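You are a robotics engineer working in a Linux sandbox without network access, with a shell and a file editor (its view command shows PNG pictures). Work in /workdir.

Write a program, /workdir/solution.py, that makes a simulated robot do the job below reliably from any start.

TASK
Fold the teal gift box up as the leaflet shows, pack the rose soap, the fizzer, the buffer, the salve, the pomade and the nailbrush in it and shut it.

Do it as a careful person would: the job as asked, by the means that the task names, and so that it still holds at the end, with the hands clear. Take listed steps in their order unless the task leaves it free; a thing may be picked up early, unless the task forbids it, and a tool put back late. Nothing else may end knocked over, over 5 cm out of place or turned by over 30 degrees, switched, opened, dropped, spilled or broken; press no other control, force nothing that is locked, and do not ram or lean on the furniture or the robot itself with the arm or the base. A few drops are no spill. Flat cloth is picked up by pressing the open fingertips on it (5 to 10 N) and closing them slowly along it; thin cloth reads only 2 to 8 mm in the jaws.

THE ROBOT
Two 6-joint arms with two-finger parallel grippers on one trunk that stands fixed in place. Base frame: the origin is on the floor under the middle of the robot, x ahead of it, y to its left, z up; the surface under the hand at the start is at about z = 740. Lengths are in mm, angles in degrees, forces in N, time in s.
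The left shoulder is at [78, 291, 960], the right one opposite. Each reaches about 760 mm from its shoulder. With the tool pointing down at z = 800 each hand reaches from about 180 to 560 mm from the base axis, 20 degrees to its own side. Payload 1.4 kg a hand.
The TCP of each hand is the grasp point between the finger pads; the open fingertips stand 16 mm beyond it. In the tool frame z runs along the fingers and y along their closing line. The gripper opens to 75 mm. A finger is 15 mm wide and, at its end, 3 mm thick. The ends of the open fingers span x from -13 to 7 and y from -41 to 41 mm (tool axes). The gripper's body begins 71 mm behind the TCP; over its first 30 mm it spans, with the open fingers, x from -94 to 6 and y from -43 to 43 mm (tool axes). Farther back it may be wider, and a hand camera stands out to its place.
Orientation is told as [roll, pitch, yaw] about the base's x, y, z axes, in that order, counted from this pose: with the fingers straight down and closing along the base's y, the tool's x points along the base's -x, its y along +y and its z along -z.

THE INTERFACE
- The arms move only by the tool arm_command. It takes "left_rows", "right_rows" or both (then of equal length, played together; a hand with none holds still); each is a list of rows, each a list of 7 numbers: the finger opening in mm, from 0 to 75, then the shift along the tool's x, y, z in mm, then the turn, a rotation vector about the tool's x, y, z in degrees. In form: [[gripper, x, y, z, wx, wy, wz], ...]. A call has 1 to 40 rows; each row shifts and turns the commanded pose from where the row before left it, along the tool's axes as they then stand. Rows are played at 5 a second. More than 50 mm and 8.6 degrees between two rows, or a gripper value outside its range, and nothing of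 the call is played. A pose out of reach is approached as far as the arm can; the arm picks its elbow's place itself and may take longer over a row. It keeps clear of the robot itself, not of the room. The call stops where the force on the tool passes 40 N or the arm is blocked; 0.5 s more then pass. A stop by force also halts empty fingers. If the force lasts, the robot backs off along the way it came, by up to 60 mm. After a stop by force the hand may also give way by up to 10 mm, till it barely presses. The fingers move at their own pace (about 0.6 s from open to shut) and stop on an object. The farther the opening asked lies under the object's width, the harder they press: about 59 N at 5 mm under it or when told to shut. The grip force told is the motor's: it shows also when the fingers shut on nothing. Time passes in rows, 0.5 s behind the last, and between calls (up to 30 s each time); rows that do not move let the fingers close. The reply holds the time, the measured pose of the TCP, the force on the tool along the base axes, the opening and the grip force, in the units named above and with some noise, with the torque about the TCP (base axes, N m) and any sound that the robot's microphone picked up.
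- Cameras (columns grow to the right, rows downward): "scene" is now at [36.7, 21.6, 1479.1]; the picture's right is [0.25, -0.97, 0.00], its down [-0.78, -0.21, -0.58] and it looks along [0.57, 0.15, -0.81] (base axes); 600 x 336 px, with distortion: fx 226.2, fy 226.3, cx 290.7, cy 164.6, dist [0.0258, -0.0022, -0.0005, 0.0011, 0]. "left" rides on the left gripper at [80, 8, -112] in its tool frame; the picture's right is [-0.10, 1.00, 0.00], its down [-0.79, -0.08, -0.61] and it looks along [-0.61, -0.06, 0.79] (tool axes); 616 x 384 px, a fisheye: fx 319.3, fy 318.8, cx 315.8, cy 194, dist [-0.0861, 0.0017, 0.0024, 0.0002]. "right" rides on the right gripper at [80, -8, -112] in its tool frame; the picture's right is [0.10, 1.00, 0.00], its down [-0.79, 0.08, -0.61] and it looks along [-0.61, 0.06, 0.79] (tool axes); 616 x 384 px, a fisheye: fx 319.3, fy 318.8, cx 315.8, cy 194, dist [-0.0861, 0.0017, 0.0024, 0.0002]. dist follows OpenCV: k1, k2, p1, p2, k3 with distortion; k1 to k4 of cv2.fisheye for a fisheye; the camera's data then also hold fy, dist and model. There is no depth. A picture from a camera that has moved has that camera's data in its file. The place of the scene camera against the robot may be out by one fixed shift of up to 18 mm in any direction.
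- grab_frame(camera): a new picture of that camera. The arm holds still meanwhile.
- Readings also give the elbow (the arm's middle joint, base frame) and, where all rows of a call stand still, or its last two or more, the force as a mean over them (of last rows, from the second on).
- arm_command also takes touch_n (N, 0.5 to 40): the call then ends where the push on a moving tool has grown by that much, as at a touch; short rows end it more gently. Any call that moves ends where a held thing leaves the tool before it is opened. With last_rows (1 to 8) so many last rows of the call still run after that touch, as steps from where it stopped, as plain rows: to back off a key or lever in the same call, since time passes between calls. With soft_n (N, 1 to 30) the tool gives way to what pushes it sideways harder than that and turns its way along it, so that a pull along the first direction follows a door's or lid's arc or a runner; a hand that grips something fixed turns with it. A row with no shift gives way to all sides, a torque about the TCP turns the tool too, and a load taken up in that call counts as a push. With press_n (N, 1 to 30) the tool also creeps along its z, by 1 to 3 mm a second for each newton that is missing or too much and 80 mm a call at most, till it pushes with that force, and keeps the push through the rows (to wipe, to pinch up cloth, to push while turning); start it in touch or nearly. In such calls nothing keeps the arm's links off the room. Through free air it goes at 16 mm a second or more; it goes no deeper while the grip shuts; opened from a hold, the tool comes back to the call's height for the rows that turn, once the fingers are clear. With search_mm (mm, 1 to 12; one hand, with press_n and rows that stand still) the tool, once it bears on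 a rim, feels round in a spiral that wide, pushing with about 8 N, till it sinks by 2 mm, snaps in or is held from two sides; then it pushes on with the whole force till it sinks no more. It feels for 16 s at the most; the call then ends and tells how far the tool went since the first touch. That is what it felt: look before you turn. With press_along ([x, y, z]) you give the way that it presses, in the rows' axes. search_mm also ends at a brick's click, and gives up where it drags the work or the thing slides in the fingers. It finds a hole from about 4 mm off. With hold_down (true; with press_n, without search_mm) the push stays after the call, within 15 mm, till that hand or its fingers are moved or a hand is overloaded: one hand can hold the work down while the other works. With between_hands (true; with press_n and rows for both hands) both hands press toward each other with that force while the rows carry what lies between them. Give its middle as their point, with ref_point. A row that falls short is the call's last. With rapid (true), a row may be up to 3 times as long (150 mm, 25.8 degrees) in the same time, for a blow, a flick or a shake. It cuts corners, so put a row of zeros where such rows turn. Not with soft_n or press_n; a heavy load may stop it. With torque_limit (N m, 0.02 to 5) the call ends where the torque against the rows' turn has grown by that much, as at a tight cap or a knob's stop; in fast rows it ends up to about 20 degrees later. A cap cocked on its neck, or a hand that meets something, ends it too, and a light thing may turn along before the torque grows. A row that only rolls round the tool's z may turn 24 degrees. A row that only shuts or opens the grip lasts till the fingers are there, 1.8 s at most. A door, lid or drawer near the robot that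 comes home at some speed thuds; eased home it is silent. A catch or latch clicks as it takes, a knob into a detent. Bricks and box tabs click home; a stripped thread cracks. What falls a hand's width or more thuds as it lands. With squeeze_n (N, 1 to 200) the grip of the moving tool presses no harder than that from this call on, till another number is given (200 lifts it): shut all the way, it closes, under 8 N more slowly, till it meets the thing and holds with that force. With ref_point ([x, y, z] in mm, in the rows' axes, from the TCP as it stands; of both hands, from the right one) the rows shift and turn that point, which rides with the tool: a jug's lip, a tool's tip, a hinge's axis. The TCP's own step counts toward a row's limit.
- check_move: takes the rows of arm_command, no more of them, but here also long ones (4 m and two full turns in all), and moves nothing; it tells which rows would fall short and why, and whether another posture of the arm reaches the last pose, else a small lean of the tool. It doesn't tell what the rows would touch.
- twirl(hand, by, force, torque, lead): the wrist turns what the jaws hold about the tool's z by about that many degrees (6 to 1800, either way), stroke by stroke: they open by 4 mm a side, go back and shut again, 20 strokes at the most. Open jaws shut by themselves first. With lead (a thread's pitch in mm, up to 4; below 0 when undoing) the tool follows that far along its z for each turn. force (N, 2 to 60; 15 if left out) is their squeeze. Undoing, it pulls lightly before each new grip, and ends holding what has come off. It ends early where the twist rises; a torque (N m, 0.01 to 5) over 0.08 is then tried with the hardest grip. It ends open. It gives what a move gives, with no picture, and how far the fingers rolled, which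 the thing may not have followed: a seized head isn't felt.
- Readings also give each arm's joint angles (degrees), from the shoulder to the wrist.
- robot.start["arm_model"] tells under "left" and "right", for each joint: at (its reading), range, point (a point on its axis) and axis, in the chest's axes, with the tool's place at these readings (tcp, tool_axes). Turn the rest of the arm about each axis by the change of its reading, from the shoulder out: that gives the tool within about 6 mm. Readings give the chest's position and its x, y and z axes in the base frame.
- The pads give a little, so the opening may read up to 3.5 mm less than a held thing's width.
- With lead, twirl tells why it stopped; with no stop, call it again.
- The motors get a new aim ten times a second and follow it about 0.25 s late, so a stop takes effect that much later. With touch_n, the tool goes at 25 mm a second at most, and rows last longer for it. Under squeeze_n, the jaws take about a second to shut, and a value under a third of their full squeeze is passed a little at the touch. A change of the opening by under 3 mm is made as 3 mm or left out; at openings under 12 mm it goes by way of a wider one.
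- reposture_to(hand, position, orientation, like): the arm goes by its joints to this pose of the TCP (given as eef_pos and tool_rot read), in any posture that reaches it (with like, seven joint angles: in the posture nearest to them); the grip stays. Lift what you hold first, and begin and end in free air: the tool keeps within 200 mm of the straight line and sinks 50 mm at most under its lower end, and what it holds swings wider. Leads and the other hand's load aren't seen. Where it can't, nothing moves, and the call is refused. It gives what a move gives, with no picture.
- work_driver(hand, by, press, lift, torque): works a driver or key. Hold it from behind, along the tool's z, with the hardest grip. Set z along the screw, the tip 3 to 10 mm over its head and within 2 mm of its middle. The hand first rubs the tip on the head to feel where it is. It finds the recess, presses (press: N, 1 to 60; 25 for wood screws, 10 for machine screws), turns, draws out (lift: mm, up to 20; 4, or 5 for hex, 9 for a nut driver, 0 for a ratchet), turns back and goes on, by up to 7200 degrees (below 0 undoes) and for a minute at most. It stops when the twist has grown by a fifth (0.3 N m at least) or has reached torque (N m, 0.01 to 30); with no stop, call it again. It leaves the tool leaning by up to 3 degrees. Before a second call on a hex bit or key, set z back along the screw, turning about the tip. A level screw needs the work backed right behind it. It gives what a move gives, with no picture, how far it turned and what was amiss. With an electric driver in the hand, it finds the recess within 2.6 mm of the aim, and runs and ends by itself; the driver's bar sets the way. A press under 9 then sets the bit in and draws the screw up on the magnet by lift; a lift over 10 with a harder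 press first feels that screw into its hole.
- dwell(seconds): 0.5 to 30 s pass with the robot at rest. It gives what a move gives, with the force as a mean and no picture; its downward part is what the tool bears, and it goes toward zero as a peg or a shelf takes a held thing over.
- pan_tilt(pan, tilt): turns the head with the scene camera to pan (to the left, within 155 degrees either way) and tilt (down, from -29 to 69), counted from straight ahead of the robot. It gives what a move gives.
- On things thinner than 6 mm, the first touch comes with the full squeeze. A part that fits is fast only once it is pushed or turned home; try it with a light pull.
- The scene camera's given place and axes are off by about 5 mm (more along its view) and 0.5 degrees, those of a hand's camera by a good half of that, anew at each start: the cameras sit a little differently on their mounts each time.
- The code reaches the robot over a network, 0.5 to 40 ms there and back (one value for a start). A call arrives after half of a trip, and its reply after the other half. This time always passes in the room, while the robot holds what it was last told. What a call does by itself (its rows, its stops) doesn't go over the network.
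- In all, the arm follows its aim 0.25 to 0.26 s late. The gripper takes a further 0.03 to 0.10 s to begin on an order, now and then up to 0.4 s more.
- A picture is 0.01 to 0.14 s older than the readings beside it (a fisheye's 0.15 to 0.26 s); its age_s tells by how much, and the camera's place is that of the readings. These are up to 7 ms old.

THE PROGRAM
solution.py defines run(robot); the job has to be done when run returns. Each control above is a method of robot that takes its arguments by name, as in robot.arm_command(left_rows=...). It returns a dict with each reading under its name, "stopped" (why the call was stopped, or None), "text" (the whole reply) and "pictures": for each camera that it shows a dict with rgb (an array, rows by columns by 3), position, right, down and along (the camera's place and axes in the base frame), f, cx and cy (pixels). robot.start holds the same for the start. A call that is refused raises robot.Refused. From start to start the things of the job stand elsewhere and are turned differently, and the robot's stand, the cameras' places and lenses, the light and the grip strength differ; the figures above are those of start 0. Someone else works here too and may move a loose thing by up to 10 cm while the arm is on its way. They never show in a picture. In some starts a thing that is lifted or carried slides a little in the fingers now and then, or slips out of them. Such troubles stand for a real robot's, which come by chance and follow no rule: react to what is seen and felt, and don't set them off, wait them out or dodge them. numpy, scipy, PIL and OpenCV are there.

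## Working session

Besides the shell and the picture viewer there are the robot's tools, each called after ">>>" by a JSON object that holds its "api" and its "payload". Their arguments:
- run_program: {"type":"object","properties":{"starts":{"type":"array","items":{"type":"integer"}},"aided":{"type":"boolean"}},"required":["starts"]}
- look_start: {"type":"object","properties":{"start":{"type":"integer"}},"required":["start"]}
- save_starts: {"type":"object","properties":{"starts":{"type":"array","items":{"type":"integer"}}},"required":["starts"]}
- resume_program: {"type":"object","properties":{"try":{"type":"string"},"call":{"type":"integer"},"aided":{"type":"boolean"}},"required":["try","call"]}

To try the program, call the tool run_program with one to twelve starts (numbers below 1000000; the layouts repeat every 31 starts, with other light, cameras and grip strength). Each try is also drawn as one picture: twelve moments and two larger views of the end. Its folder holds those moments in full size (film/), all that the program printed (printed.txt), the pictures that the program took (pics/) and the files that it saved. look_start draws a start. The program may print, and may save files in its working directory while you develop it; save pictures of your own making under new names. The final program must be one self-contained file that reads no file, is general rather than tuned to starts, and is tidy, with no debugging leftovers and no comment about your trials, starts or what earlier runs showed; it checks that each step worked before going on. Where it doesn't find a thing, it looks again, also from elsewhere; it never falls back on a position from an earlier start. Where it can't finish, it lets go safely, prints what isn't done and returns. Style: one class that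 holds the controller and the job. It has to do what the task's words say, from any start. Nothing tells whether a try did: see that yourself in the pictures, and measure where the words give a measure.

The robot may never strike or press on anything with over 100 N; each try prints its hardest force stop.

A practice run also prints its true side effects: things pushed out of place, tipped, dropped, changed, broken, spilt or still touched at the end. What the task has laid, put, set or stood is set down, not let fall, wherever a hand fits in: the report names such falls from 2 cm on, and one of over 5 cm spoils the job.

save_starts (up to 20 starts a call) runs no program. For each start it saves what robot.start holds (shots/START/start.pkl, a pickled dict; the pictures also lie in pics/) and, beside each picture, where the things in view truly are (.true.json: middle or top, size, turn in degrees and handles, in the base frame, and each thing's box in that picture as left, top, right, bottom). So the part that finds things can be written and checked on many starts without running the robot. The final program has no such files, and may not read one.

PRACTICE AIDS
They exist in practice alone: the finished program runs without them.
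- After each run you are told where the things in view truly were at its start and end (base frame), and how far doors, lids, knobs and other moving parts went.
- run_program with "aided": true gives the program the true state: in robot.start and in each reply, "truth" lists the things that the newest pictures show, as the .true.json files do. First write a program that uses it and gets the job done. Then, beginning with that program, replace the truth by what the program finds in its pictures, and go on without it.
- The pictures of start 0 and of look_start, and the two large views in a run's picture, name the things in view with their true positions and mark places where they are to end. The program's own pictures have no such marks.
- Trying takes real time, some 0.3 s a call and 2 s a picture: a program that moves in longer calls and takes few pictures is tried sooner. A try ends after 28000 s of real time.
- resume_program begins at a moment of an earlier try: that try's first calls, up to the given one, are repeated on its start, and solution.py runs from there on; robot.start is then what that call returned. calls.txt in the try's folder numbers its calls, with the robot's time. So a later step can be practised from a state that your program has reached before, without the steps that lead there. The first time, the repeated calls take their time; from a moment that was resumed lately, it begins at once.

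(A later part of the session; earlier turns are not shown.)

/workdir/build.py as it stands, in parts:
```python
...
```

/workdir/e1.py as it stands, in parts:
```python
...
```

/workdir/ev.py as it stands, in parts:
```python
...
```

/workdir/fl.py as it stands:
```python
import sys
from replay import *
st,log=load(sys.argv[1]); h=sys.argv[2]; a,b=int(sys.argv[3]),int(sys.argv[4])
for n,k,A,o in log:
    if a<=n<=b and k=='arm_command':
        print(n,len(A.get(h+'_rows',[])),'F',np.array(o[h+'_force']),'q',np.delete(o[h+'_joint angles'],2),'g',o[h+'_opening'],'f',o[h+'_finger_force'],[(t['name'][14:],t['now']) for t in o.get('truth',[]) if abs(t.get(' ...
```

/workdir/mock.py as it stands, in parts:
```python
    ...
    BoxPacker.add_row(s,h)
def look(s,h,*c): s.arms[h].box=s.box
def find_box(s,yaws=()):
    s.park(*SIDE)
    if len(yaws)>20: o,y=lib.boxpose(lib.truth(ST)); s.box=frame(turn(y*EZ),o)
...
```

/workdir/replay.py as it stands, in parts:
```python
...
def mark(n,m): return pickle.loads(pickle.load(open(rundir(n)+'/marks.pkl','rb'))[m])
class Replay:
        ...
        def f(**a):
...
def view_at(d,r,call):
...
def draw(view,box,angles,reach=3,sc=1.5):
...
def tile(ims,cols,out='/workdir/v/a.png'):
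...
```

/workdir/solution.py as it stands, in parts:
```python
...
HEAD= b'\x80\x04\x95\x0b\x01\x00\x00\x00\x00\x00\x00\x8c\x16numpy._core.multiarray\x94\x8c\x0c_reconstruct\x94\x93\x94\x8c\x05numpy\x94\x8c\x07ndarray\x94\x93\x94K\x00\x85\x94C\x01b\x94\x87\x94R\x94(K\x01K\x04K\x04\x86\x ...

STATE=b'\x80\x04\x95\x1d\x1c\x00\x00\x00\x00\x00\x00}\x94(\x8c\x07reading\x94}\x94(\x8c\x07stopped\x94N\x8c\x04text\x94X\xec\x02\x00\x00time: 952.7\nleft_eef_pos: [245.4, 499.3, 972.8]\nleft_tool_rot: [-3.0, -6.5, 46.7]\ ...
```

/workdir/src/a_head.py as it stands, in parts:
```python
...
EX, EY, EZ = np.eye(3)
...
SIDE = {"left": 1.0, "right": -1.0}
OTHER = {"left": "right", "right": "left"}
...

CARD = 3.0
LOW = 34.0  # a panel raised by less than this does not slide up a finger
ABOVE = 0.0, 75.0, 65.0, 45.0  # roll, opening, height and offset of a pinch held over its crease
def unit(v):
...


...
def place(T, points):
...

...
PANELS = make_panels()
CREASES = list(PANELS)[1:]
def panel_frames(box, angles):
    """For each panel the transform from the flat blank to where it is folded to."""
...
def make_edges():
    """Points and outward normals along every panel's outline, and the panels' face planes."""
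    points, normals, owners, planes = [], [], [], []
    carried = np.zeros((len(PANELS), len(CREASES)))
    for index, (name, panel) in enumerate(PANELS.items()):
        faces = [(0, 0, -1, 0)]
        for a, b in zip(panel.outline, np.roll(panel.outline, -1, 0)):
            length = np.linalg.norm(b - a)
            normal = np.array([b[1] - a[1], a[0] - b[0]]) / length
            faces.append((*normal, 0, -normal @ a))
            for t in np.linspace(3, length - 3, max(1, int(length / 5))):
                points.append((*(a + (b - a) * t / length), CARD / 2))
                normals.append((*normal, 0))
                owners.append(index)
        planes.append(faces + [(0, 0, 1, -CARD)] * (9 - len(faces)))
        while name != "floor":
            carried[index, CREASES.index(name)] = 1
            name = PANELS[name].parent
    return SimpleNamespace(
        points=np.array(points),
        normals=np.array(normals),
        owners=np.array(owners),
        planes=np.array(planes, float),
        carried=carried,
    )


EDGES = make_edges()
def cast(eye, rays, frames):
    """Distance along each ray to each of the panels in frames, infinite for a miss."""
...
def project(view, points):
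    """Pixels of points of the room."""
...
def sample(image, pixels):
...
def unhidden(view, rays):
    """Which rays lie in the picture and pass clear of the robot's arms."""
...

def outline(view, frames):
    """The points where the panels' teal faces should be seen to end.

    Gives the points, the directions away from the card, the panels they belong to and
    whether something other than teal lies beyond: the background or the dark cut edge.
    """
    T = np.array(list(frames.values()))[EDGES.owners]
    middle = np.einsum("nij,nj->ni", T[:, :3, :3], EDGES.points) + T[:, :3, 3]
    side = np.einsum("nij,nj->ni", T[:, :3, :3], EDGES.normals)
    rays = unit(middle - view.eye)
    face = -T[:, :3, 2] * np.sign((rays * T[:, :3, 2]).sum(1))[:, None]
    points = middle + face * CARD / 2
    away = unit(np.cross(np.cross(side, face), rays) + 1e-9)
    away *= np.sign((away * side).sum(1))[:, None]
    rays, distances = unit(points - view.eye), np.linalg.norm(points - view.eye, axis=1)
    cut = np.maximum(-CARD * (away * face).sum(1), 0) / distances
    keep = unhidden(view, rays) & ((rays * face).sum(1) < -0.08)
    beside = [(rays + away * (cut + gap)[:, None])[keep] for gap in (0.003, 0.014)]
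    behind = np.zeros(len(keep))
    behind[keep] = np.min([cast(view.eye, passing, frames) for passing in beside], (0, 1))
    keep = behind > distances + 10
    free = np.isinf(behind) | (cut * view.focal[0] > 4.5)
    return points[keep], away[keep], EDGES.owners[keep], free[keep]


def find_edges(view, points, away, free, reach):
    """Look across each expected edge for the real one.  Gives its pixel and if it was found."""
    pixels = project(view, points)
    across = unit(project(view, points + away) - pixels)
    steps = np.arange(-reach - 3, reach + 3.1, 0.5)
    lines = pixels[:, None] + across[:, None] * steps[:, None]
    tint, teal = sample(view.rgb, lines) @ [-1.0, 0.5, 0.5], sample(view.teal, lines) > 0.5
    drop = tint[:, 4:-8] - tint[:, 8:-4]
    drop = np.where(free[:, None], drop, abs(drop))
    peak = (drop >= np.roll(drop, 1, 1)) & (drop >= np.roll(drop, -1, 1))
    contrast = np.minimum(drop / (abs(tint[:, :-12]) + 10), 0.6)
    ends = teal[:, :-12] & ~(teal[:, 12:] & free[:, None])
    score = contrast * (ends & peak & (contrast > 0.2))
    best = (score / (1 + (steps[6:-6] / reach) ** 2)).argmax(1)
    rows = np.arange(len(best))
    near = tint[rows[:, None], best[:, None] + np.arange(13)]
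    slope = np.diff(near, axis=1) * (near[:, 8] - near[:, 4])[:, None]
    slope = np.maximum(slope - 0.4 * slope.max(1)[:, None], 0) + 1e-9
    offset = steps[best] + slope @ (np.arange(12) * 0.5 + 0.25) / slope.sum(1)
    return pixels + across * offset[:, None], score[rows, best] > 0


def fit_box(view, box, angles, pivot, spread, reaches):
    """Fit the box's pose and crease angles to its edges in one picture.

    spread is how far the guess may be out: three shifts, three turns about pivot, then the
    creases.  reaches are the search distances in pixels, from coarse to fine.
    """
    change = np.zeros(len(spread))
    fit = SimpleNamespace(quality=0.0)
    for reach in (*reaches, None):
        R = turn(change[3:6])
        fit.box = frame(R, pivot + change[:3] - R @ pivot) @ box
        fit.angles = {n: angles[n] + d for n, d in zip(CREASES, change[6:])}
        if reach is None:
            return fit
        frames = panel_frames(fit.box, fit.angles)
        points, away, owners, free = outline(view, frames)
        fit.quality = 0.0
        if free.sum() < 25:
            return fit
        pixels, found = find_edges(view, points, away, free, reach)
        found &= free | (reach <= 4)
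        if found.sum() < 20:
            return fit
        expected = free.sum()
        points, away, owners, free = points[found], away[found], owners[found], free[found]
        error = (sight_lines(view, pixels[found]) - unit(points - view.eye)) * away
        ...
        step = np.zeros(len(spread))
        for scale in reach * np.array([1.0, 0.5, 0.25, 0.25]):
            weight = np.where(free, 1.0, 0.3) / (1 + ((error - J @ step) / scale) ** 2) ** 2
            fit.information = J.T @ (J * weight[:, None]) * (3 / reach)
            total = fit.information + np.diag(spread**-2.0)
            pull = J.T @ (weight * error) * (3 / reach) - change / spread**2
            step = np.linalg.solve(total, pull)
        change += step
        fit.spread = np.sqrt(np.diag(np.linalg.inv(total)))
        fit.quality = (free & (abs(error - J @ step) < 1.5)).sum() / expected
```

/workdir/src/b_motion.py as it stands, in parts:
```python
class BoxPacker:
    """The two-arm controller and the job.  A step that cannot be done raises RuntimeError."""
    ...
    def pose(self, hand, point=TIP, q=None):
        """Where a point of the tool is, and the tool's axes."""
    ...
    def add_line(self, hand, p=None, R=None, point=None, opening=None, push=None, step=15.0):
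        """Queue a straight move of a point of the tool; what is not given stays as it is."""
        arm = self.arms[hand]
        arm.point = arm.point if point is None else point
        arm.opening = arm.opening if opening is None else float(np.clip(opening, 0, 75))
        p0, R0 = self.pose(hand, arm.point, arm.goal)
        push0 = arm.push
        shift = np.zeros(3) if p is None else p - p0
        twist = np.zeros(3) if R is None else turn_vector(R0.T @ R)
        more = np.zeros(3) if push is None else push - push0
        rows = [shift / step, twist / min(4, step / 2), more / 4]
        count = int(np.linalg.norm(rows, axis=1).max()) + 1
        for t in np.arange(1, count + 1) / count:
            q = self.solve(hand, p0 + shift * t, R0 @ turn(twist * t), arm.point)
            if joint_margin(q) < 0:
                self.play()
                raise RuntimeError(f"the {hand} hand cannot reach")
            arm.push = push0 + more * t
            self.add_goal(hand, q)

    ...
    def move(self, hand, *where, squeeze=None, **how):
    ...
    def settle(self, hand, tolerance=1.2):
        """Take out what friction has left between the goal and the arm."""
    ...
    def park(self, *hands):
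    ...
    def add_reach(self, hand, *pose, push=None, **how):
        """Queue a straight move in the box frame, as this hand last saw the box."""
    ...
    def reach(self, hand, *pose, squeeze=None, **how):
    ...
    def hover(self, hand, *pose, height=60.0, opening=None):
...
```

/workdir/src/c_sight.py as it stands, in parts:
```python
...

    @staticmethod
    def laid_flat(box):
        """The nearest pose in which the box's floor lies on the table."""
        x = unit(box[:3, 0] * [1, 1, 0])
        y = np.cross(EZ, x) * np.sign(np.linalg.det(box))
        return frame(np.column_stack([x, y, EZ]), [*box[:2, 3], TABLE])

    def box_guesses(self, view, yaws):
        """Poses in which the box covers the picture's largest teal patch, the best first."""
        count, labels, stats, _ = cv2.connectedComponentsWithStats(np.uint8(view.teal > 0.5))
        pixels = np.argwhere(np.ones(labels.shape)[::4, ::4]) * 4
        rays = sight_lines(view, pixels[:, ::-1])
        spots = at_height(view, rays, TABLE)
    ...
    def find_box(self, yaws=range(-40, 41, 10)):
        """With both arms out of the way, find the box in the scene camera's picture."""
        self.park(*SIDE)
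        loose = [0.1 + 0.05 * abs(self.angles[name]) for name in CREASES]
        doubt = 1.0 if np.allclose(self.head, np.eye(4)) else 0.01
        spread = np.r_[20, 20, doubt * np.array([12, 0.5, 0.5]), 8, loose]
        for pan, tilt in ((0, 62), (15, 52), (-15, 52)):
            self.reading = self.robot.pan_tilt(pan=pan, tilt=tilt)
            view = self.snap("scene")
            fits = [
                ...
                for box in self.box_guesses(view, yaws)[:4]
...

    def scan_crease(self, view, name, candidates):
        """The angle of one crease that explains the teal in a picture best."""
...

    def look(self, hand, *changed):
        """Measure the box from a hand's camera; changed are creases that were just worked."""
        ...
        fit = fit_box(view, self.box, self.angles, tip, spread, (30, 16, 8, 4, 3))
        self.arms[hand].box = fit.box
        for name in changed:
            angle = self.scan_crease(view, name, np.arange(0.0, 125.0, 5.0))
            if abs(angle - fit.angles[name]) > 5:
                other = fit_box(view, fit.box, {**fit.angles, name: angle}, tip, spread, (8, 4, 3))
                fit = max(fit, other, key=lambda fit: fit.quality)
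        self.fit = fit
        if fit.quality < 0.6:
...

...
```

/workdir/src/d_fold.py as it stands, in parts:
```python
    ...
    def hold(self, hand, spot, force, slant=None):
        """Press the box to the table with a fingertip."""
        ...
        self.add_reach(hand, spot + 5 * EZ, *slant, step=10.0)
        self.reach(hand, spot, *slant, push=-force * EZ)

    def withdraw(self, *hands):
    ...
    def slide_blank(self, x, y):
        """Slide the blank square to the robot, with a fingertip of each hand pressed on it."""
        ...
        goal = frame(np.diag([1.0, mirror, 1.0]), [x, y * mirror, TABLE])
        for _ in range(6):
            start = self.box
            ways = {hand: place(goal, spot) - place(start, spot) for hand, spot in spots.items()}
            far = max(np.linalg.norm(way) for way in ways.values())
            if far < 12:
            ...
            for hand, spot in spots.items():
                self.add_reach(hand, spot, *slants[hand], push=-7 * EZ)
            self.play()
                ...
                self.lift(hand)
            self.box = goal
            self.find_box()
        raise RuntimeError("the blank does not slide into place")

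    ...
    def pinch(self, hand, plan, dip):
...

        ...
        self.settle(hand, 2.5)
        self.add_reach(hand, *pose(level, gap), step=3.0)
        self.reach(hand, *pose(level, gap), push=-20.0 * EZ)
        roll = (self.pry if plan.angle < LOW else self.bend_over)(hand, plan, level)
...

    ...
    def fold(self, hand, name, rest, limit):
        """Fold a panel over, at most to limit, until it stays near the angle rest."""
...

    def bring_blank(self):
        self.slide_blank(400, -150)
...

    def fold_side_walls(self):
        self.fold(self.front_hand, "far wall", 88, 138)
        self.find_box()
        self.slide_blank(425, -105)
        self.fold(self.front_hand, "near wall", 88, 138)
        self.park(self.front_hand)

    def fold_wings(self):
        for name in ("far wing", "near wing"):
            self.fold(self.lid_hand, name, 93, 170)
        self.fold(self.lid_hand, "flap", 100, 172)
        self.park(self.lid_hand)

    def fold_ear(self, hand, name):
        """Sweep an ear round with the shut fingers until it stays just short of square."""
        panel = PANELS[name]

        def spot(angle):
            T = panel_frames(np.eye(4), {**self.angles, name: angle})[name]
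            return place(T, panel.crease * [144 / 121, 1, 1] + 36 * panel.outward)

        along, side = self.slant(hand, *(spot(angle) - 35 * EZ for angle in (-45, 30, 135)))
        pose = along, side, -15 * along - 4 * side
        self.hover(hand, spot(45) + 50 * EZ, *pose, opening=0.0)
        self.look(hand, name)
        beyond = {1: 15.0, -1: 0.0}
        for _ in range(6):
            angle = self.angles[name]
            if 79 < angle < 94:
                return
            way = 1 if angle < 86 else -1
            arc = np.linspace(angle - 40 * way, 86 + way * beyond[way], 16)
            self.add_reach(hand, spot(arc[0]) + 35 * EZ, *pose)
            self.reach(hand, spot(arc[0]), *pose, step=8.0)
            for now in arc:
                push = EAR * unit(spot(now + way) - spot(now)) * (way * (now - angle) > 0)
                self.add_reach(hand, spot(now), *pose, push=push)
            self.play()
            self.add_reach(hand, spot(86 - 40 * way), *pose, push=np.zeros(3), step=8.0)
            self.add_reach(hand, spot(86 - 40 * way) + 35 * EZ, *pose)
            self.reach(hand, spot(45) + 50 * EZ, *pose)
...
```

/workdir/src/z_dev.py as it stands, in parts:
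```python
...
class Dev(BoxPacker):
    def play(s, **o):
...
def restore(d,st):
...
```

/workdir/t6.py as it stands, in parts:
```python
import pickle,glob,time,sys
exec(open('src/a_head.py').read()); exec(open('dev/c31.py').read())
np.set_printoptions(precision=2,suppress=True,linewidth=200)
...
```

>>> {"api": "resume_program", "payload": {"try": "037_start31", "call": 526, "aided": true}}

```text
start 31: the program ran to its end; ended at 977 s after 13 calls; force stops 1, the hardest at 40 N; side effects: gift lid is still touched; picture: runs/038_start31/film.png
truly, at the start (base frame, mm): teal gift box middle [359.0, 27.0, 741.0], turned -3.0 degrees; rose soap middle [613.0, -288.0, 750.0], turned -164.0 degrees; teal gift box inside top [359.0, 28.0, 743.0], turned -3.0 degrees; fizzer middle [375.0, -283.0, 750.0], turned 110.0 degrees; buffer middle [538.0, 491.0, 750.0], turned -153.0 degrees; salve middle [450.0, -396.0, 749.0], turned -7.0 degrees; pomade middle [365.0, 473.0, 749.0], turned -169.0 degrees; nailbrush middle [549.0, 362.0, 750.0], turned -120.0 degrees; teal gift box lid flap middle [375.0, 330.0, 741.0], turned to 0.0 degrees (shut 90.0, open 0.0); teal gift box left lid wing middle [260.0, 243.0, 741.0], turned to 0.0 degrees (shut 90.0, open 0.0); teal gift box lid middle [370.0, 234.0, 741.0], turned to 0.0 degrees (shut 90.0, open 0.0); teal gift box inner wall middle [351.0, -135.0, 741.0], turned to -0.0 degrees (shut 90.0, open 0.0); teal gift box wall top middle [352.0, -107.0, 741.0], turned to -0.0 degrees (shut 90.0, open 0.0); teal gift box left back ear middle [244.0, 139.0, 741.0], turned to 0.0 degrees (shut 90.0, open 0.0); teal gift box right lid wing middle [481.0, 231.0, 741.0], turned to 0.0 degrees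 (shut 90.0, open 0.0); teal gift box front wall middle [354.0, -79.0, 741.0], turned to -0.0 degrees (shut 90.0, open 0.0)
truly, at the end (base frame, mm): teal gift box middle [403.0, -140.0, 742.0], turned 2.0 degrees; rose soap middle [613.0, -288.0, 750.0], turned -164.0 degrees; teal gift box inside top [403.0, -138.0, 743.0], turned 2.0 degrees; fizzer middle [380.0, -346.0, 750.0], turned 96.0 degrees; buffer middle [538.0, 491.0, 750.0], turned -153.0 degrees; salve middle [450.0, -396.0, 749.0], turned -7.0 degrees; pomade middle [365.0, 473.0, 749.0], turned -169.0 degrees; teal gift box lid middle [394.0, 68.0, 741.0], turned to 0.0 degrees (shut 90.0, open 0.0); teal gift box front wall middle [408.0, -246.0, 742.0], turned to 0.0 degrees (shut 90.0, open 0.0); teal gift box back wall middle [399.0, -33.0, 742.0], turned to -0.0 degrees (shut 90.0, open 0.0); teal gift box wall top middle [409.0, -274.0, 742.0], turned to 0.0 degrees (shut 90.0, open 0.0); teal gift box right lid wing middle [485.0, 75.0, 760.0], turned to 92.6 degrees (shut 90.0, open 0.0); teal gift box left lid wing middle [303.0, 67.0, 760.0], turned to 93.0 degrees (shut 90.0, open 0.0); teal gift box lid flap middle [391.0, 140.0, 761.0], turned to 101.6 degrees (shut 90.0, open 0.0); teal gift box right side middle [503.0, -135.0, 766.0], turned to 81.1 degrees (shut 90.0, open 0.0); teal gift box left side middle [302.0, -144.0, 766.0], turned to 79.4 degrees (shut 90.0, open 0.0)
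truly, parts that move: teal gift box lid flap turns from 90 (shut) to 0 (open) degrees: 0 at the start, 0 to 172 on the way, 101.6 at the end; teal gift box left lid wing turns from 90 (shut) to 0 (open) degrees: 0 at the start, 0 to 164.1 on the way, 93 at the end; teal gift box lid turns from 90 (shut) to 0 (open) degrees: 0 at the start, 0 to 0.9 on the way, 0 at the end; teal gift box inner wall turns from 90 (shut) to 0 (open) degrees: -0 at the start, -0 to -0 on the way, 0 at the end; teal gift box wall top turns from 90 (shut) to 0 (open) degrees: -0 at the start, -0 to -0 on the way, 0 at the end; teal gift box left back ear turns from 90 (shut) to 0 (open) degrees: 0 at the start, -0.8 to 0 on the way, -0.7 at the end; teal gift box right lid wing turns from 90 (shut) to 0 (open) degrees: 0 at the start, 0 to 163.5 on the way, 92.6 at the end; teal gift box front wall turns from 90 (shut) to 0 (open) degrees: -0 at the start, -0 to 0.1 on the way, 0 at the end
== exp from call 526 t=953
 found 530 [ 414.6 -148.1  740. ] yaw4.2 box=403,-140,y2,t0 near wall=79 flap=102
 look 534 r q0.94 far wall=81 far wing=93 near wing=93
 look 537 l q0.90 
  !! 539 stops so far: 1, the hardest at 40 N | stopped in row 2 (right hand): the force on the tool passed its limit at 40 N (the readings are from after the stop); the commanded pose is now the measured one
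FAILED 539 RuntimeError('stopped in row 2 (right hand): the force on the tool passed its limit at 40 N (the readings are from after the stop); the commanded pose is now the measured one') [('exp', 1106), ('slide_blank', 836), ('play', 1061), ('play', 519)]
last {'box': array([ 403., -140.,    2.,    0.]), 'near wall': 79, 'flap': 102, 'far wall': 81, 'far wing': 93, 'near wing': 93}
```

```bash
cd /workdir && python3 fl.py 038 right 530 540; cat > t8.py <<'E'
from replay import *
r=Replay('038'); d=BoxPacker(r); st=mark('038','532'); st.pop('n'); restore(d,st)
v=view_at(d,r,530); a=draw(v,d.box,d.angles,sc=4)[250:800,700:1700]; st=mark('038','535'); print(st['box'][:3,3],d.head, mark('037','end')['head'])
tile([a],1)
E
python3 t8.py
```

```text
531 29 F [-3.1 -2.3  0.1] q [18.6 42.4 81.9 58.8 90.6 -5.8] g 0.0 f 0.1 []
532 0 F [-2.1 -1.3  0. ] q [18.7 42.4 81.9 58.8 90.6 -5.8] g 0.0 f 0.0 []
535 7 F [ 1.  -0.7  1.4] q [19.4 47.4 90.  46.1 90.5 -3.1] g 0.0 f 0.0 []
538 0 F [-0.1  0.3  1.8] q [19.4 47.4 90.  46.  90.5 -3.1] g 0.0 f 0.1 []
539 2 F [-0.1 -0.5  0.9] q [19.3 47.5 90.1 45.8 90.5 -3.1] g 0.0 f 0.1 []
[ 404.1 -145.5  740. ] [[  1.    0.   -0.    7.5]
 [  0.    1.    0.   -4.3]
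 [  0.   -0.    1.  -20.8]
 [  0.    0.    0.    1. ]] [[  1.   -0.   -0.   12.6]
 [ -0.    1.   -0.    2.2]
 [  0.    0.    1.  -22.3]
 [  0.    0.    0.    1. ]]
```

View /workdir/v/a.png

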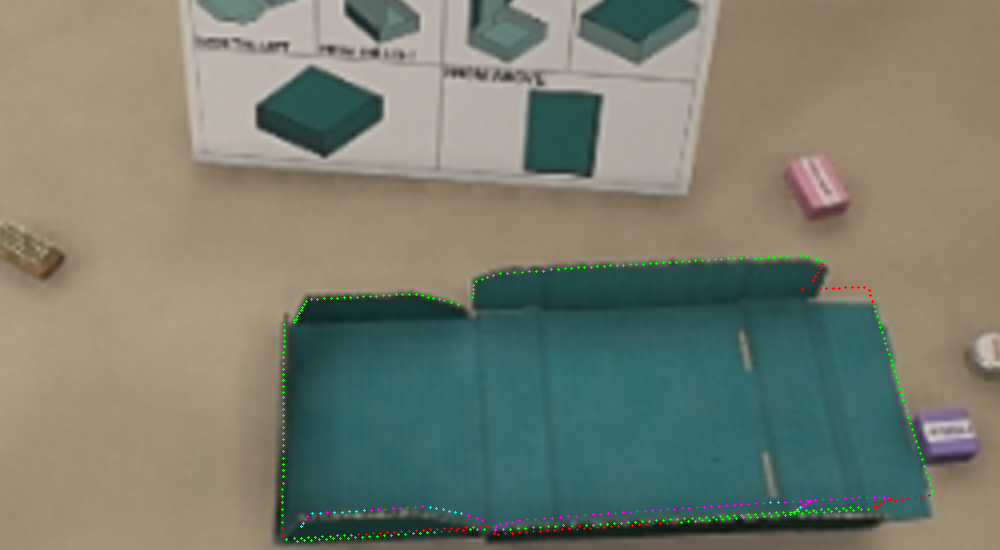

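```bash
cd /workdir && python3 - <<'E'
s=open('src/c_sight.py').read()
s=s.replace('''        loose = [0.1 + 0.05 * abs(self.angles[name]) for name in CREASES]
''','').replace("8, loose]\n        for pan","8, [0.1] * len(CREASES)]\n        for pan")
open('src/c_sight.py','w').write(s)
s=open('src/a_head.py').read()
s=s.replace("< -0.08)","< -0.2)")
open('src/a_head.py','w').write(s)
s=open('src/b_motion.py').read()
s=s.replace("more / 4]","more / min(4, step / 2)]")
open('src/b_motion.py','w').write(s)
s=open('src/d_fold.py').read()
s=s.replace("self.add_reach(hand, spot, *slants[hand], push=-7 * EZ)","self.add_reach(hand, spot, *slants[hand], push=-7 * EZ, step=1.6)")
s=s.replace("self.reach(hand, spot, *slant, push=-force * EZ)","self.reach(hand, spot, *slant, push=-force * EZ, step=2.0)")
s=s.replace("""        self.add_reach(hand, *pose(level, gap), step=3.0)
        self.reach(hand, *pose(level, gap), push=-20.0 * EZ)""","""        self.add_reach(hand, *pose(level, gap), push=-4.0 * EZ, step=1.2)
        self.reach(hand, *pose(level, gap), push=-20.0 * EZ, step=6.0)""")
open('src/d_fold.py','w').write(s)
E
python3 ev.py 036 | cut -c1-600; python3 build.py 037:end exp,fold_ears e1.py
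```

```text
036 124 q0.95 z-1.1 | 134 q0.95 z-0.8 6(6) | 146 q0.95 z-0.5 26(28) | 158 q0.95 z-1.1 45(46) | 176 q0.95 z-1.1 67(67) | 193 q0.76 z7.0 117(80) | 211 q0.97 z-0.6 | 219 q0.90 z-0.1 | 222 q0.89 z-0.3 | 235 q0.93 z-0.4 | 250 q0.97 z-0.1 20(19) | 265 q0.97 z0.2 35(35) | 283 q0.97 z-0.2 68(70) | 301 q0.90 z0.8 90(80) | 320 q0.79 z0.5 85(88) 0(-26) 0(-26)
resume 037_start31 call 526
```

>>> {"api": "resume_program", "payload": {"try": "037_start31", "call": 526, "aided": true}}

```text
start 31: the program ran to its end; ended at 1128 s after 81 calls; force stops 0; side effects: none; picture: runs/039_start31/film.png
truly, at the start (base frame, mm): teal gift box middle [359.0, 27.0, 741.0], turned -3.0 degrees; rose soap middle [613.0, -288.0, 750.0], turned -164.0 degrees; teal gift box inside top [359.0, 28.0, 743.0], turned -3.0 degrees; fizzer middle [375.0, -283.0, 750.0], turned 110.0 degrees; buffer middle [538.0, 491.0, 750.0], turned -153.0 degrees; salve middle [450.0, -396.0, 749.0], turned -7.0 degrees; pomade middle [365.0, 473.0, 749.0], turned -169.0 degrees; nailbrush middle [549.0, 362.0, 750.0], turned -120.0 degrees; teal gift box lid flap middle [375.0, 330.0, 741.0], turned to 0.0 degrees (shut 90.0, open 0.0); teal gift box left lid wing middle [260.0, 243.0, 741.0], turned to 0.0 degrees (shut 90.0, open 0.0); teal gift box lid middle [370.0, 234.0, 741.0], turned to 0.0 degrees (shut 90.0, open 0.0); teal gift box inner wall middle [351.0, -135.0, 741.0], turned to -0.0 degrees (shut 90.0, open 0.0); teal gift box wall top middle [352.0, -107.0, 741.0], turned to -0.0 degrees (shut 90.0, open 0.0); teal gift box left back ear middle [244.0, 139.0, 741.0], turned to 0.0 degrees (shut 90.0, open 0.0); teal gift box right lid wing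 middle [481.0, 231.0, 741.0], turned to 0.0 degrees (shut 90.0, open 0.0); teal gift box front wall middle [354.0, -79.0, 741.0], turned to -0.0 degrees (shut 90.0, open 0.0)
truly, at the end (base frame, mm): teal gift box middle [403.0, -96.0, 742.0], turned -1.0 degrees; rose soap middle [613.0, -288.0, 750.0], turned -164.0 degrees; teal gift box inside top [403.0, -95.0, 743.0], turned -1.0 degrees; fizzer middle [380.0, -346.0, 750.0], turned 96.0 degrees; buffer middle [538.0, 491.0, 750.0], turned -153.0 degrees; salve middle [450.0, -396.0, 749.0], turned -7.0 degrees; pomade middle [365.0, 473.0, 749.0], turned -169.0 degrees; nailbrush middle [549.0, 362.0, 750.0], turned -120.0 degrees; teal gift box inner wall middle [401.0, -258.0, 742.0], turned to 1.3 degrees (shut 90.0, open 0.0); teal gift box left front ear middle [301.0, -203.0, 766.0], turned to 0.1 degrees (shut 90.0, open 0.0); teal gift box wall top middle [401.0, -230.0, 742.0], turned to 0.4 degrees (shut 90.0, open 0.0); teal gift box lid flap middle [406.0, 183.0, 761.0], turned to 101.6 degrees (shut 90.0, open 0.0); teal gift box front wall middle [402.0, -203.0, 742.0], turned to -0.0 degrees (shut 90.0, open 0.0)
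truly, parts that move: teal gift box lid flap turns from 90 (shut) to 0 (open) degrees: 0 at the start, 0 to 101.6 on the way, 101.6 at the end; teal gift box left lid wing turns from 90 (shut) to 0 (open) degrees: 0 at the start, 0 to 93 on the way, 93 at the end; teal gift box lid turns from 90 (shut) to 0 (open) degrees: 0 at the start, 0 to 0.8 on the way, 0 at the end; teal gift box inner wall turns from 90 (shut) to 0 (open) degrees: -0 at the start, -0 to 1.4 on the way, 1.3 at the end; teal gift box wall top turns from 90 (shut) to 0 (open) degrees: -0 at the start, -0 to 0.4 on the way, 0.4 at the end; teal gift box left back ear turns from 90 (shut) to 0 (open) degrees: 0 at the start, -0.7 to 1.5 on the way, 1.5 at the end; teal gift box right lid wing turns from 90 (shut) to 0 (open) degrees: 0 at the start, 0 to 92.6 on the way, 92.5 at the end; teal gift box front wall turns from 90 (shut) to 0 (open) degrees: -0 at the start, -1.8 to 0.7 on the way, -0 at the end
ar=78 back wall=2 front wall=-2 far wall=92
 . 560 fold_ear101 r at 78 -104 102 e -1 -1 -0 F -2 0 -1 g0/0 f0 box=403,-96,y-1,t0 far front ear=38 back wall=0
 look 562 r q0.79 far front ear~40(38) 
 . 563 fold_ear101 r at 103 -113 48 e -1 1 -1 F 1 0 2 g0/0 f0 
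 . 564 fold_ear156 r at 96 -46 52 e 6 -1 2 F -7 -4 2 g0/0 f0 far front ear=165 far wall=69 front wall=-0
 . 565 fold_ear156 r at 77 -104 100 e -1 -0 -2 F 0 1 -2 g0/0 f0 far front ear=85
 look 567 r q0.73 far front ear~80(85) 
 . 568 fold_ear r at -79 -102 101 e -0 2 -1 F 4 1 1 g0/0 f0 
 look 570 r q0.75 near front ear~0(0) 
 . 571 fold_ear r at -130 -106 42 e -2 -0 -2 F 1 -0 2 g0/0 f0 
 . 572 fold_ear101 r at -82 -78 55 e -12 -7 1 F -6 -5 3 g0/0 f1 near front ear=2 near wall=117
 . 573 fold_ear101 r at -79 -103 103 e 0 1 0 F 0 2 -3 g0/0 f0 near wall=80
 look 575 r q0.72 near front ear~80(2) 
 . 576 withdraw l at -0 192 65 e 0 -8 -10 F -1 -1 -1 g0/0 f0 
 . 577 withdraw r at -78 -101 102 e 1 1 0 F 0 1 -1 g0/0 f0 
 . 579 hold r at 9 -109 95 e 5 0 2 F 3 0 1 g0/0 f0 far wall=67
 look 581 r q0.87 
 . 582 hold r at -1 -111 4 e -1 -1 1 F -2 -1 17 g0/0 f0 
 . 583 fold_ear l at 96 97 91 e 3 -5 0 F -9 6 -1 g0/0 f0 
 look 585 l q0.95 far back ear~0(0) 
 . 586 fold_ear l at 140 101 38 e 5 -5 1 F -1 -0 2 g0/0 f0 
 . 587 fold_ear101 l at 88 86 56 e 7 15 -3 F -7 10 1 g0/0 f0 far back ear=65 far wall=86
 . 588 fold_ear101 l at 93 102 102 e 3 -2 -3 F -1 0 -3 g0/0 f0 far back ear=31 far wall=82
 look 590 l q0.87 far back ear~50(31) 
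 . 591 fold_ear101 l at 102 108 47 e 5 -6 -2 F 0 -1 1 g0/0 f0 
 . 592 fold_ear149 l at 94 41 57 e 9 -6 6 F -4 4 1 g0/0 f0 far back ear=168 far wall=64
 . 593 fold_ear149 l at 82 103 100 e 4 -1 -2 F 0 -1 -2 g0/0 f0 far back ear=87
 look 595 l q0.85 far back ear~86(87) 
 . 596 fold_ear l at -73 98 94 e 4 -6 -6 F 6 -5 -1 g0/0 f0 
 look 598 l q0.95 near back ear~-0(0) 
 . 599 fold_ear l at -121 96 43 e 5 -10 -3 F -1 0 3 g0/0 f0 
 . 600 fold_ear101 l at -72 57 52 e -5 -14 -0 F -7 7 2 g0/0 f0 near wall=130
 . 601 fold_ear101 l at -75 97 97 e 2 -7 -5 F -3 1 -2 g0/0 f0 near back ear=2 near wall=80
 look 603 l q0.93 near back ear~80(2) 
 . 604 withdraw l at -78 96 97 e 2 -7 -5 F 0 -1 -1 g0/0 f0 
 . 605 withdraw r at 0 -111 73 e 0 -1 -1 F 2 0 -2 g0/0 f0 
== end 607
last {'box': array([403., -96.,  -1.,   0.]), 'near wall': 80, 'flap': 102, 'far wall': 64, 'far wing': 93, 'near wing': 93, 'far front ear': 85, 'back wall': 0, 'front wall': 0, 'near front ear': 2, 'far back ear': 87, 'near back ear': 2}
```

```bash
cd /workdir
python3 - <<'E'
s=open('src/a_head.py').read()
i=s.index('def outline(view'); j=s.index('def find_edges')
new='''def outline(view, frames):
    """The points where teal should be seen to end, at the background or at a dark cut edge.

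    Gives the points, the directions away from the teal, the panels they move with and
    whether the end is a clear one rather than a thin line between two teal faces.
    """
    T = np.array(list(frames.values()))[EDGES.owners]
    middle = np.einsum("nij,nj->ni", T[:, :3, :3], EDGES.points) + T[:, :3, 3]
    shown = unhidden(view, unit(middle - view.eye))
    T, middle, owners = T[shown], middle[shown], EDGES.owners[shown]
    side = np.einsum("nij,nj->ni", T[:, :3, :3], EDGES.normals[shown])
    rays, distances = unit(middle - view.eye), np.linalg.norm(middle - view.eye, axis=1)
    facing = (rays * T[:, :3, 2]).sum(1)
    face = -T[:, :3, 2] * np.sign(facing)[:, None] * CARD / 2
    away = unit(np.cross(np.cross(side, face), rays) + 1e-9)
    away *= np.sign((away * (side - face * ((rays * side).sum(1) < 0)[:, None])).sum(1))[:, None]
    cut = np.maximum(-2 * (away * face).sum(1), 0) / distances
    beside = [unit(middle + face - view.eye) + away * (cut + gap)[:, None] for gap in (0.003, 0.014)]
    behind = np.array([cast(view.eye, passing, frames).min(0) for passing in beside])
    seen, wide = behind.min(0) > distances + 10, cut * view.focal[0] > 3.5
    first = seen & (abs(facing) > 0.08)
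    second = seen & wide & np.isfinite(behind).all(0)
    return (
        np.vstack([(middle + face)[first], (middle - face)[second]]),
        np.vstack([away[first], -away[second]]),
        np.r_[owners[first], owners[second]],
        np.r_[(wide | np.isinf(behind).all(0))[first], second[second]],
    )


'''
s=s[:i]+new+s[j:]
s=s.replace("fit = SimpleNamespace(quality=0.0)","fit = SimpleNamespace()").replace("        fit.quality = 0.0\n","        fit.quality = fit.support = 0.0\n")
s=s.replace("        fit.spread = np.sqrt(np.diag(np.linalg.inv(total)))\n","").replace("< 1.5)).sum() / expected\n","< 1.5)).sum() / expected\n        fit.support = (fit.quality - 0.4) * expected\n")
open('src/a_head.py','w').write(s)
s=open('src/c_sight.py').read()
i=s.index('    def scan_crease'); j=s.index('    def look(')
s=s[:i]+'''    @staticmethod
    def scan_crease(view, fit, name):
        """The two angles of one crease for which a picture shows most of the expected edges."""
        support = {}
        for angle in np.arange(0.0, 121.0, 4.0):
            frames = panel_frames(fit.box, {**fit.angles, name: angle})
            points, away, _, clear = outline(view, frames)
            found = find_edges(view, points, away, clear, 4)[1] if clear.any() else clear
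            support[angle] = (found - 0.4) @ clear
        return sorted(support, key=support.get)[-2:]

'''+s[j:]
s=s.replace('''        self.arms[hand].box = fit.box
        for name in changed:
            angle = self.scan_crease(view, name, np.arange(0.0, 125.0, 5.0))
            if abs(angle - fit.angles[name]) > 5:
                other = fit_box(view, fit.box, {**fit.angles, name: angle}, tip, spread, (8, 4, 3))
                fit = max(fit, other, key=lambda fit: fit.quality)
''','''        for name in changed:
            for angle in self.scan_crease(view, fit, name):
                other = fit_box(view, fit.box, {**fit.angles, name: angle}, tip, spread, (6, 4, 3))
                fit = max(fit, other, key=lambda fit: fit.support)
''')
open('src/c_sight.py','w').write(s)
E
time python3 ev.py 034 036 039
```

```text
034 124 q1.00 z1.0 | 129 q0.94 z-0.8 | 147 q0.91 z-0.9 -0(0) | 151 q0.95 z-0.2 | 171 q0.93 z-0.3 0(0)
036 124 q0.95 z-1.1 | 134 q0.95 z-0.8 6(6) | 146 q0.96 z-0.5 27(28) | 158 q0.95 z-1.1 45(46) | 176 q0.95 z-1.1 67(67) | 193 q0.95 z-1.1 79(80) | 211 q0.91 z-0.6 | 219 q0.90 z-0.1 | 222 q0.88 z-0.3 | 235 q0.94 z-0.4 | 250 q0.98 z-0.1 20(19) | 265 q0.97 z0.0 36(35) | 283 q0.97 z-0.2 68(70) | 301 q0.92 z-0.1 80(80) | 320 q0.82 z-0.0 87(88) 0(-26) -25(-26)
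039 534 q0.85 z-0.4 78(79) 102(102) 83(81) 95(93) 113(93) | 537 q0.90 z0.1 | 553 q0.88 z0.3 | 557 q0.82 z-0.1 | 562 q0.79 z1.6 41(38) 81(92) | 567 q0.79 z0.7 85(85) 67(69) | 570 q0.72 z0.5 | 575 q0.81 z0.7 0(1) | 581 q0.90 z0.6 24(1) | 585 q0.99 z-0.5 0(1) | 590 q0.99 z0.4 0(1) 84(82) 31(31) | 595 q0.91 z-0.3 -1(1) 67(64) 86(87) | 598 q0.94 z0.8 70(1) | 603 q0.87 z0.4 70(0) 80(2)
real	0m5.630s
user	0m10.609s
sys	0m0.160s
```

```bash
cd /workdir && python3 vl.py 039 603:near_back_ear,575:near_front_ear 1.1
```

```text
603 q0.85 {'flap': 100, 'near wall': 79, 'near front ear': 80, 'near back ear': 80, 'near wing': 91, 'far wall': 68, 'far front ear': 84, 'far back ear': 86, 'far wing': 93}
575 q0.81 {'flap': 101, 'near wall': 80, 'near wing': 91, 'far wall': 71, 'far front ear': 80, 'far wing': 95}
```

View /workdir/v/a.png

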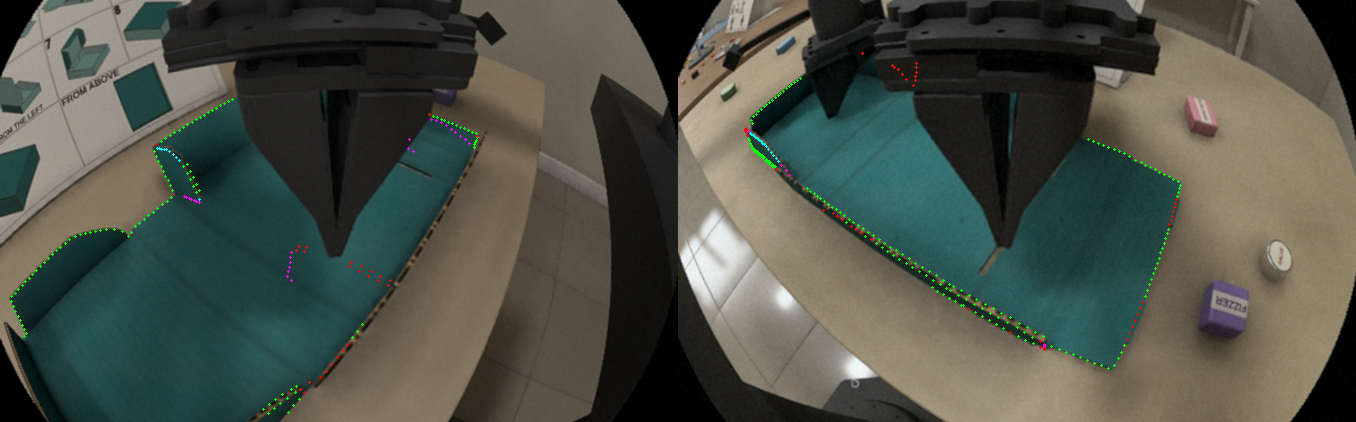

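```bash
cd /workdir && python3 - <<'E'
s=open('src/a_head.py').read()
i=s.index('    beside = [unit(middle + face'); j=s.index('def find_edges')
s=s[:i]+'''    inside, *behind = (
        cast(view.eye, unit(middle + face - view.eye) + away * gap[:, None], frames).min(0)
        for gap in (0 * cut - 0.012, cut + 0.003, cut + 0.014)
    )
    seen, wide = np.min(behind, 0) > distances + 10, cut * view.focal[0] > 3.5
    first = seen & np.isfinite(inside)
    second = seen & wide & np.isfinite(behind).all(0)
    return (
        np.vstack([(middle + face)[first], (middle - face)[second]]),
        np.vstack([away[first], -away[second]]),
        np.r_[owners[first], owners[second]],
        np.r_[(wide | np.isinf(behind).all(0))[first], second[second]],
    )


'''+s[j:]
open('src/a_head.py','w').write(s)
s=open('src/d_fold.py').read()
i=s.index('    def bring_blank')
s=s[:i]+'''    def fold_side_walls(self):
        for name, x in (("far wall", 375), ("near wall", 410)):
            self.slide_blank(x, -40)
            self.fold(self.front_hand, name, 88, 138)
        self.park(self.front_hand)

    def fold_wings(self):
        self.slide_blank(400, -105)
        for name in ("far wing", "near wing"):
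            self.fold(self.lid_hand, name, 93, 170)
        self.fold(self.lid_hand, "flap", 100, 172)
        self.park(self.lid_hand)

    def ear_pose(self, name, angle, height=0.0):
        """The fingers stand astride an ear, which is turned to an angle."""
        panel = PANELS[name]
        wall = min(self.angles[panel.parent] + 3, 88)
        T = panel_frames(np.eye(4), {**self.angles, name: angle, panel.parent: wall})[name]
        way = np.sign(panel.crease[0])
        along, side = -way * T[:3, 0], way * T[:3, :3] @ panel.outward
        top = place(T, [144 * way, *panel.crease[1:]] + 38 * panel.outward)
        return top + height * EZ, along, side, -19 * along - 6 * side

    def fold_ear(self, hand, name):
        """Turn an ear in between the nearly shut fingers, which spares the wall that bears it."""
        pose = partial(self.ear_pose, name)
        self.hover(hand, *pose(self.angles[name], 40), opening=40.0)
        self.look(hand, name)
        for goal in (145, 150, 155):
            angle = self.angles[name]
            if angle > 62:
                return
            self.reach(hand, *pose(angle, 25), opening=40.0)
            self.settle(hand, 3.0)
            self.reach(hand, *pose(angle), step=8.0)
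            self.settle(hand, 2.0)
            self.move(hand, opening=5.0)
            for now in np.linspace(angle, goal, 16):
                self.add_reach(hand, *pose(now))
            self.play()
            for now in np.linspace(goal, 75, 8):
                self.add_reach(hand, *pose(now))
            self.move(hand, opening=30.0)
            self.reach(hand, *pose(75, 45), opening=50.0, step=8.0)
            self.angles[name] = 72.0
            self.look(hand, name)
        raise RuntimeError(f"the {name} does not stay in")

    def fold_ears(self):
        self.slide_blank(385, -10)
        for end, hand, y in (("front", self.front_hand, 200), ("back", self.lid_hand, -120)):
            self.hold(OTHER[hand], (0, y), 12.0)
            for side in ("far", "near"):
                self.fold_ear(hand, f"{side} {end} ear")
            self.withdraw(*SIDE)

    def steps(self):
        return [self.calibrate, self.fold_side_walls, self.fold_ears]

'''
s=s.replace('''        for _ in range(6):
            start = self.box
''','''        for _ in range(6):
            self.find_box()
            start = self.box
''').replace('''            self.box = goal
            self.find_box()
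''','''            self.box = goal
''')
open('src/d_fold.py','w').write(s)
s=open('mock.py').read()
s=s.replace("def look(s,h,*c): s.arms[h].box=s.box","""def look(s,h,*c):
    s.arms[h].box=s.box; f=sys._getframe(1)
    if f.f_code.co_name=='fold' and 'reached' in f.f_locals: s.angles[c[0]]=.66*(f.f_locals['plan'].goal-14)""")
open('mock.py','w').write(s)
E
python3 ev.py 036 039 | cut -c1-900
cat > e1.py <<'E'
def exp(s):
    s.head=pickle.loads(HEAD)
E
python3 - <<'E' >> e1.py
from replay import *
print('HEAD=',pickle.dumps(mark('021','bring_blank')['head']))
E
python3 build.py 022:fold_side_walls exp,fold_side_walls,fold_ears e1.py; N=40 python3 mock.py | grep -v "pinch:"
```

```text
036 124 q0.95 z-1.1 | 134 q0.95 z-0.8 6(6) | 146 q0.96 z-0.5 27(28) | 158 q0.95 z-1.1 45(46) | 176 q0.95 z-1.1 67(67) | 193 q0.95 z-1.1 79(80) | 211 q0.91 z-0.6 | 219 q0.90 z-0.1 | 222 q0.88 z-0.3 | 235 q0.94 z-0.4 | 250 q0.98 z-0.1 20(19) | 265 q0.97 z0.0 36(35) | 283 q0.97 z-0.2 68(70) | 301 q0.92 z-0.1 80(80) | 320 q0.82 z-0.1 87(88) 0(-26) -25(-26)
039 534 q0.92 z-0.8 80(79) 100(102) 80(81) 91(93) 94(93) | 537 q0.89 z0.1 | 553 q0.78 z0.3 | 557 q0.82 z-0.1 | 562 q0.79 z1.6 41(38) 81(92) | 567 q0.79 z0.7 85(85) 67(69) | 570 q0.55 z0.5 | 575 q0.73 z0.9 0(1) | 581 q0.91 z0.6 28(1) | 585 q0.99 z-0.5 0(1) | 590 q0.99 z0.4 0(1) 84(82) 31(31) | 595 q0.91 z-0.3 -1(1) 67(64) 86(87) | 598 q0.92 z0.7 70(1) | 603 q0.92 z0.7 10(0) 2(2)
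resume 022_start31 call 121
FAILED 257 RuntimeError('the right hand cannot reach') [('fold_ears', 1027), ('fold_ear', 1000), ('hover', 595), ('add_swing', 558)]
call 12 {'right q': array([ 28.,  52.,  65.,  66.,  90., 116.])} ['hover:596', 'fold:960 far wall', 'fold_side_walls:977 far wall']
call 127 {'right box': (3, 21, 'far front ear')} ['fold_ear:1010 far front ear', 'fold_ears:1027']
call 128 {'right box': (2, 23, 'far front ear')} ['fold_ear:1013 far front ear', 'fold_ears:1027']
calls 131 time 525 warnings 33
```

```bash
cd /workdir && python3 - <<'E'
s=open('src/d_fold.py').read()
s=s.replace("self.hover(hand, *pose(self.angles[name], 40), opening=40.0)","self.hover(hand, *pose(30, 40), opening=60.0)")
s=s.replace('''            angle = self.angles[name]
            if angle > 62:''','''            angle = max(self.angles[name], 25.0)
            if angle > 62:''').replace("*pose(angle, 25), opening=40.0","*pose(angle, 25), opening=60.0")
open('src/d_fold.py','w').write(s)
s=open('src/a_head.py').read()
s=s.replace('''    first = seen & np.isfinite(inside)
''','''    lit = sample(view.rgb, project(view, middle + face - 2 * away)[None])[0].max(1) > DARK
    first = seen & lit & np.isfinite(inside)
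''').replace("CARD = 3.0\n","DARK = 22.0  # colours cannot be told below this brightness\nCARD = 3.0\n")
open('src/a_head.py','w').write(s)
E
python3 ev.py 039 | cut -c1-900; python3 vl.py 039 570,553 1.1
python3 build.py 022:fold_side_walls exp,fold_side_walls,fold_ears e1.py; N=60 python3 mock.py | grep -v "pinch:"
```

```text
039 534 q0.94 z-0.7 80(79) 26(102) 80(81) 91(93) 93(93) | 537 q0.88 z0.1 | 553 q0.78 z0.3 | 557 q0.92 z-0.1 | 562 q0.88 z1.8 41(38) 81(92) | 567 q0.87 z0.7 85(85) 67(69) | 570 q0.55 z0.6 | 575 q0.74 z0.7 0(1) | 581 q0.91 z0.6 24(1) | 585 q0.99 z-0.5 0(1) | 590 q0.99 z0.4 0(1) 84(82) 31(31) | 595 q0.91 z-0.3 -1(1) 67(64) 86(87) | 598 q0.92 z0.7 70(1) | 603 q0.92 z0.7 10(0) 2(2)
the box is not where it was
570 q0.55 {'flap': 101, 'near wall': 79, 'near wing': 91, 'far wall': 71, 'far front ear': 80, 'far wing': 95}
553 q0.78 {'flap': 103, 'near wall': 80, 'near wing': 93, 'far wall': 81, 'far wing': 93}
resume 022_start31 call 121
call 12 {'right q': array([ 28.,  52.,  65.,  66.,  90., 116.])} ['hover:598', 'fold:962 far wall', 'fold_side_walls:979 far wall']
call 127 {'right box': (4, 23, 'far front ear')} ['fold_ear:1012 far front ear', 'fold_ears:1029']
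call 128 {'right box': (4, 23, 'far front ear')} ['fold_ear:1015 far front ear', 'fold_ears:1029']
call 134 {'right box': (5, 17, 'near front ear')} ['fold_ear:1012 near front ear', 'fold_ears:1029']
call 135 {'right box': (5, 17, 'near front ear')} ['fold_ear:1015 near front ear', 'fold_ears:1029']
call 146 {'left box': (4, 22, 'far back ear')} ['fold_ear:1012 far back ear', 'fold_ears:1029']
call 147 {'left box': (4, 22, 'far back ear'), 'hands': 19} ['fold_ear:1015 far back ear', 'fold_ears:1029']
call 148 {'hands': 19} ['fold_ear:1018 far back ear', 'fold_ears:1029']
call 153 {'left box': (4, 16, 'near back ear')} ['fold_ear:1012 near back ear', 'fold_ears:1029']
call 154 {'left box': (4, 16, 'near back ear')} ['fold_ear:1015 near back ear', 'fold_ears:1029']
calls 159 time 611 warnings 40
```

View /workdir/v/a.png

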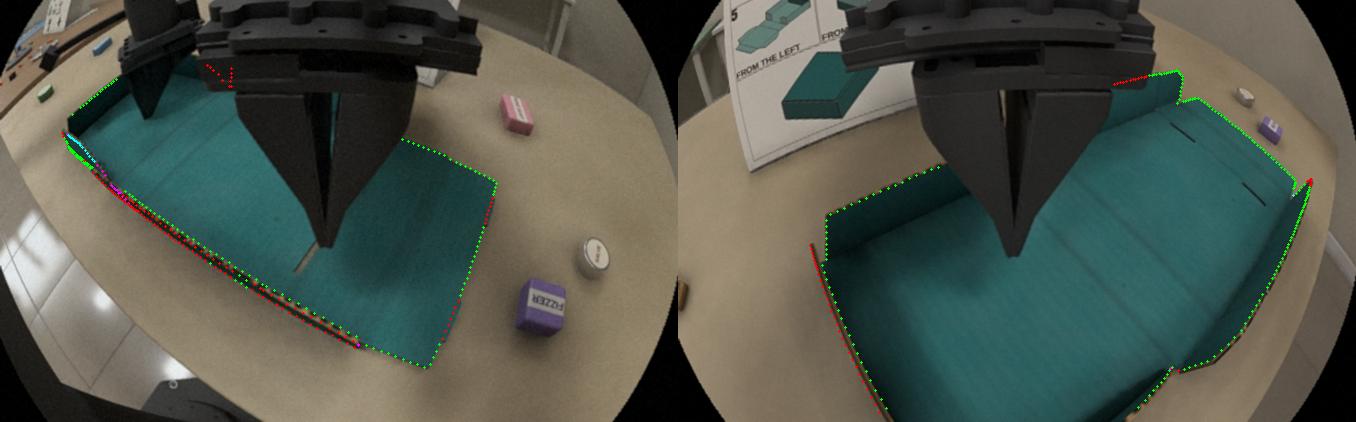

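```bash
cd /workdir && python3 - <<'E'
s=open('src/a_head.py').read()
s=s.replace("(0 * cut - 0.012,","(0 * cut - 0.022,")
s=s.replace('''                points.append((*(a + (b - a) * t / length), CARD / 2))
                normals.append((*normal, 0))
                owners.append(index)
''','''                x, y = a + (b - a) * t / length
                on_tab = y < -183 and 42 < abs(x) < 80
                if not on_tab:
                    points.append((x, y, CARD / 2))
                    normals.append((*normal, 0))
                    owners.append(index)
''')
open('src/a_head.py','w').write(s)
E
python3 ev.py 036 039 | tr '|' '\n' | awk '{print $2}' | tr '\n' ' '; sed -i 's/self.lid_hand, -120))/self.lid_hand, -160))/' src/d_fold.py; echo "QUIET=1.5" >> e1.py
python3 build.py 022:fold_side_walls exp,fold_side_walls,fold_ears e1.py
```

```text
124 q0.99 q0.98 q0.98 q0.99 q0.97 q0.95 q0.96 q0.90 q0.96 q0.98 q0.98 q0.98 q0.97 q0.90 534 q0.91 q0.80 q0.98 q0.96 q0.91 q0.65 q0.79 q0.96 q1.00 q1.00 q0.93 q0.92 q0.95 resume 022_start31 call 121
```

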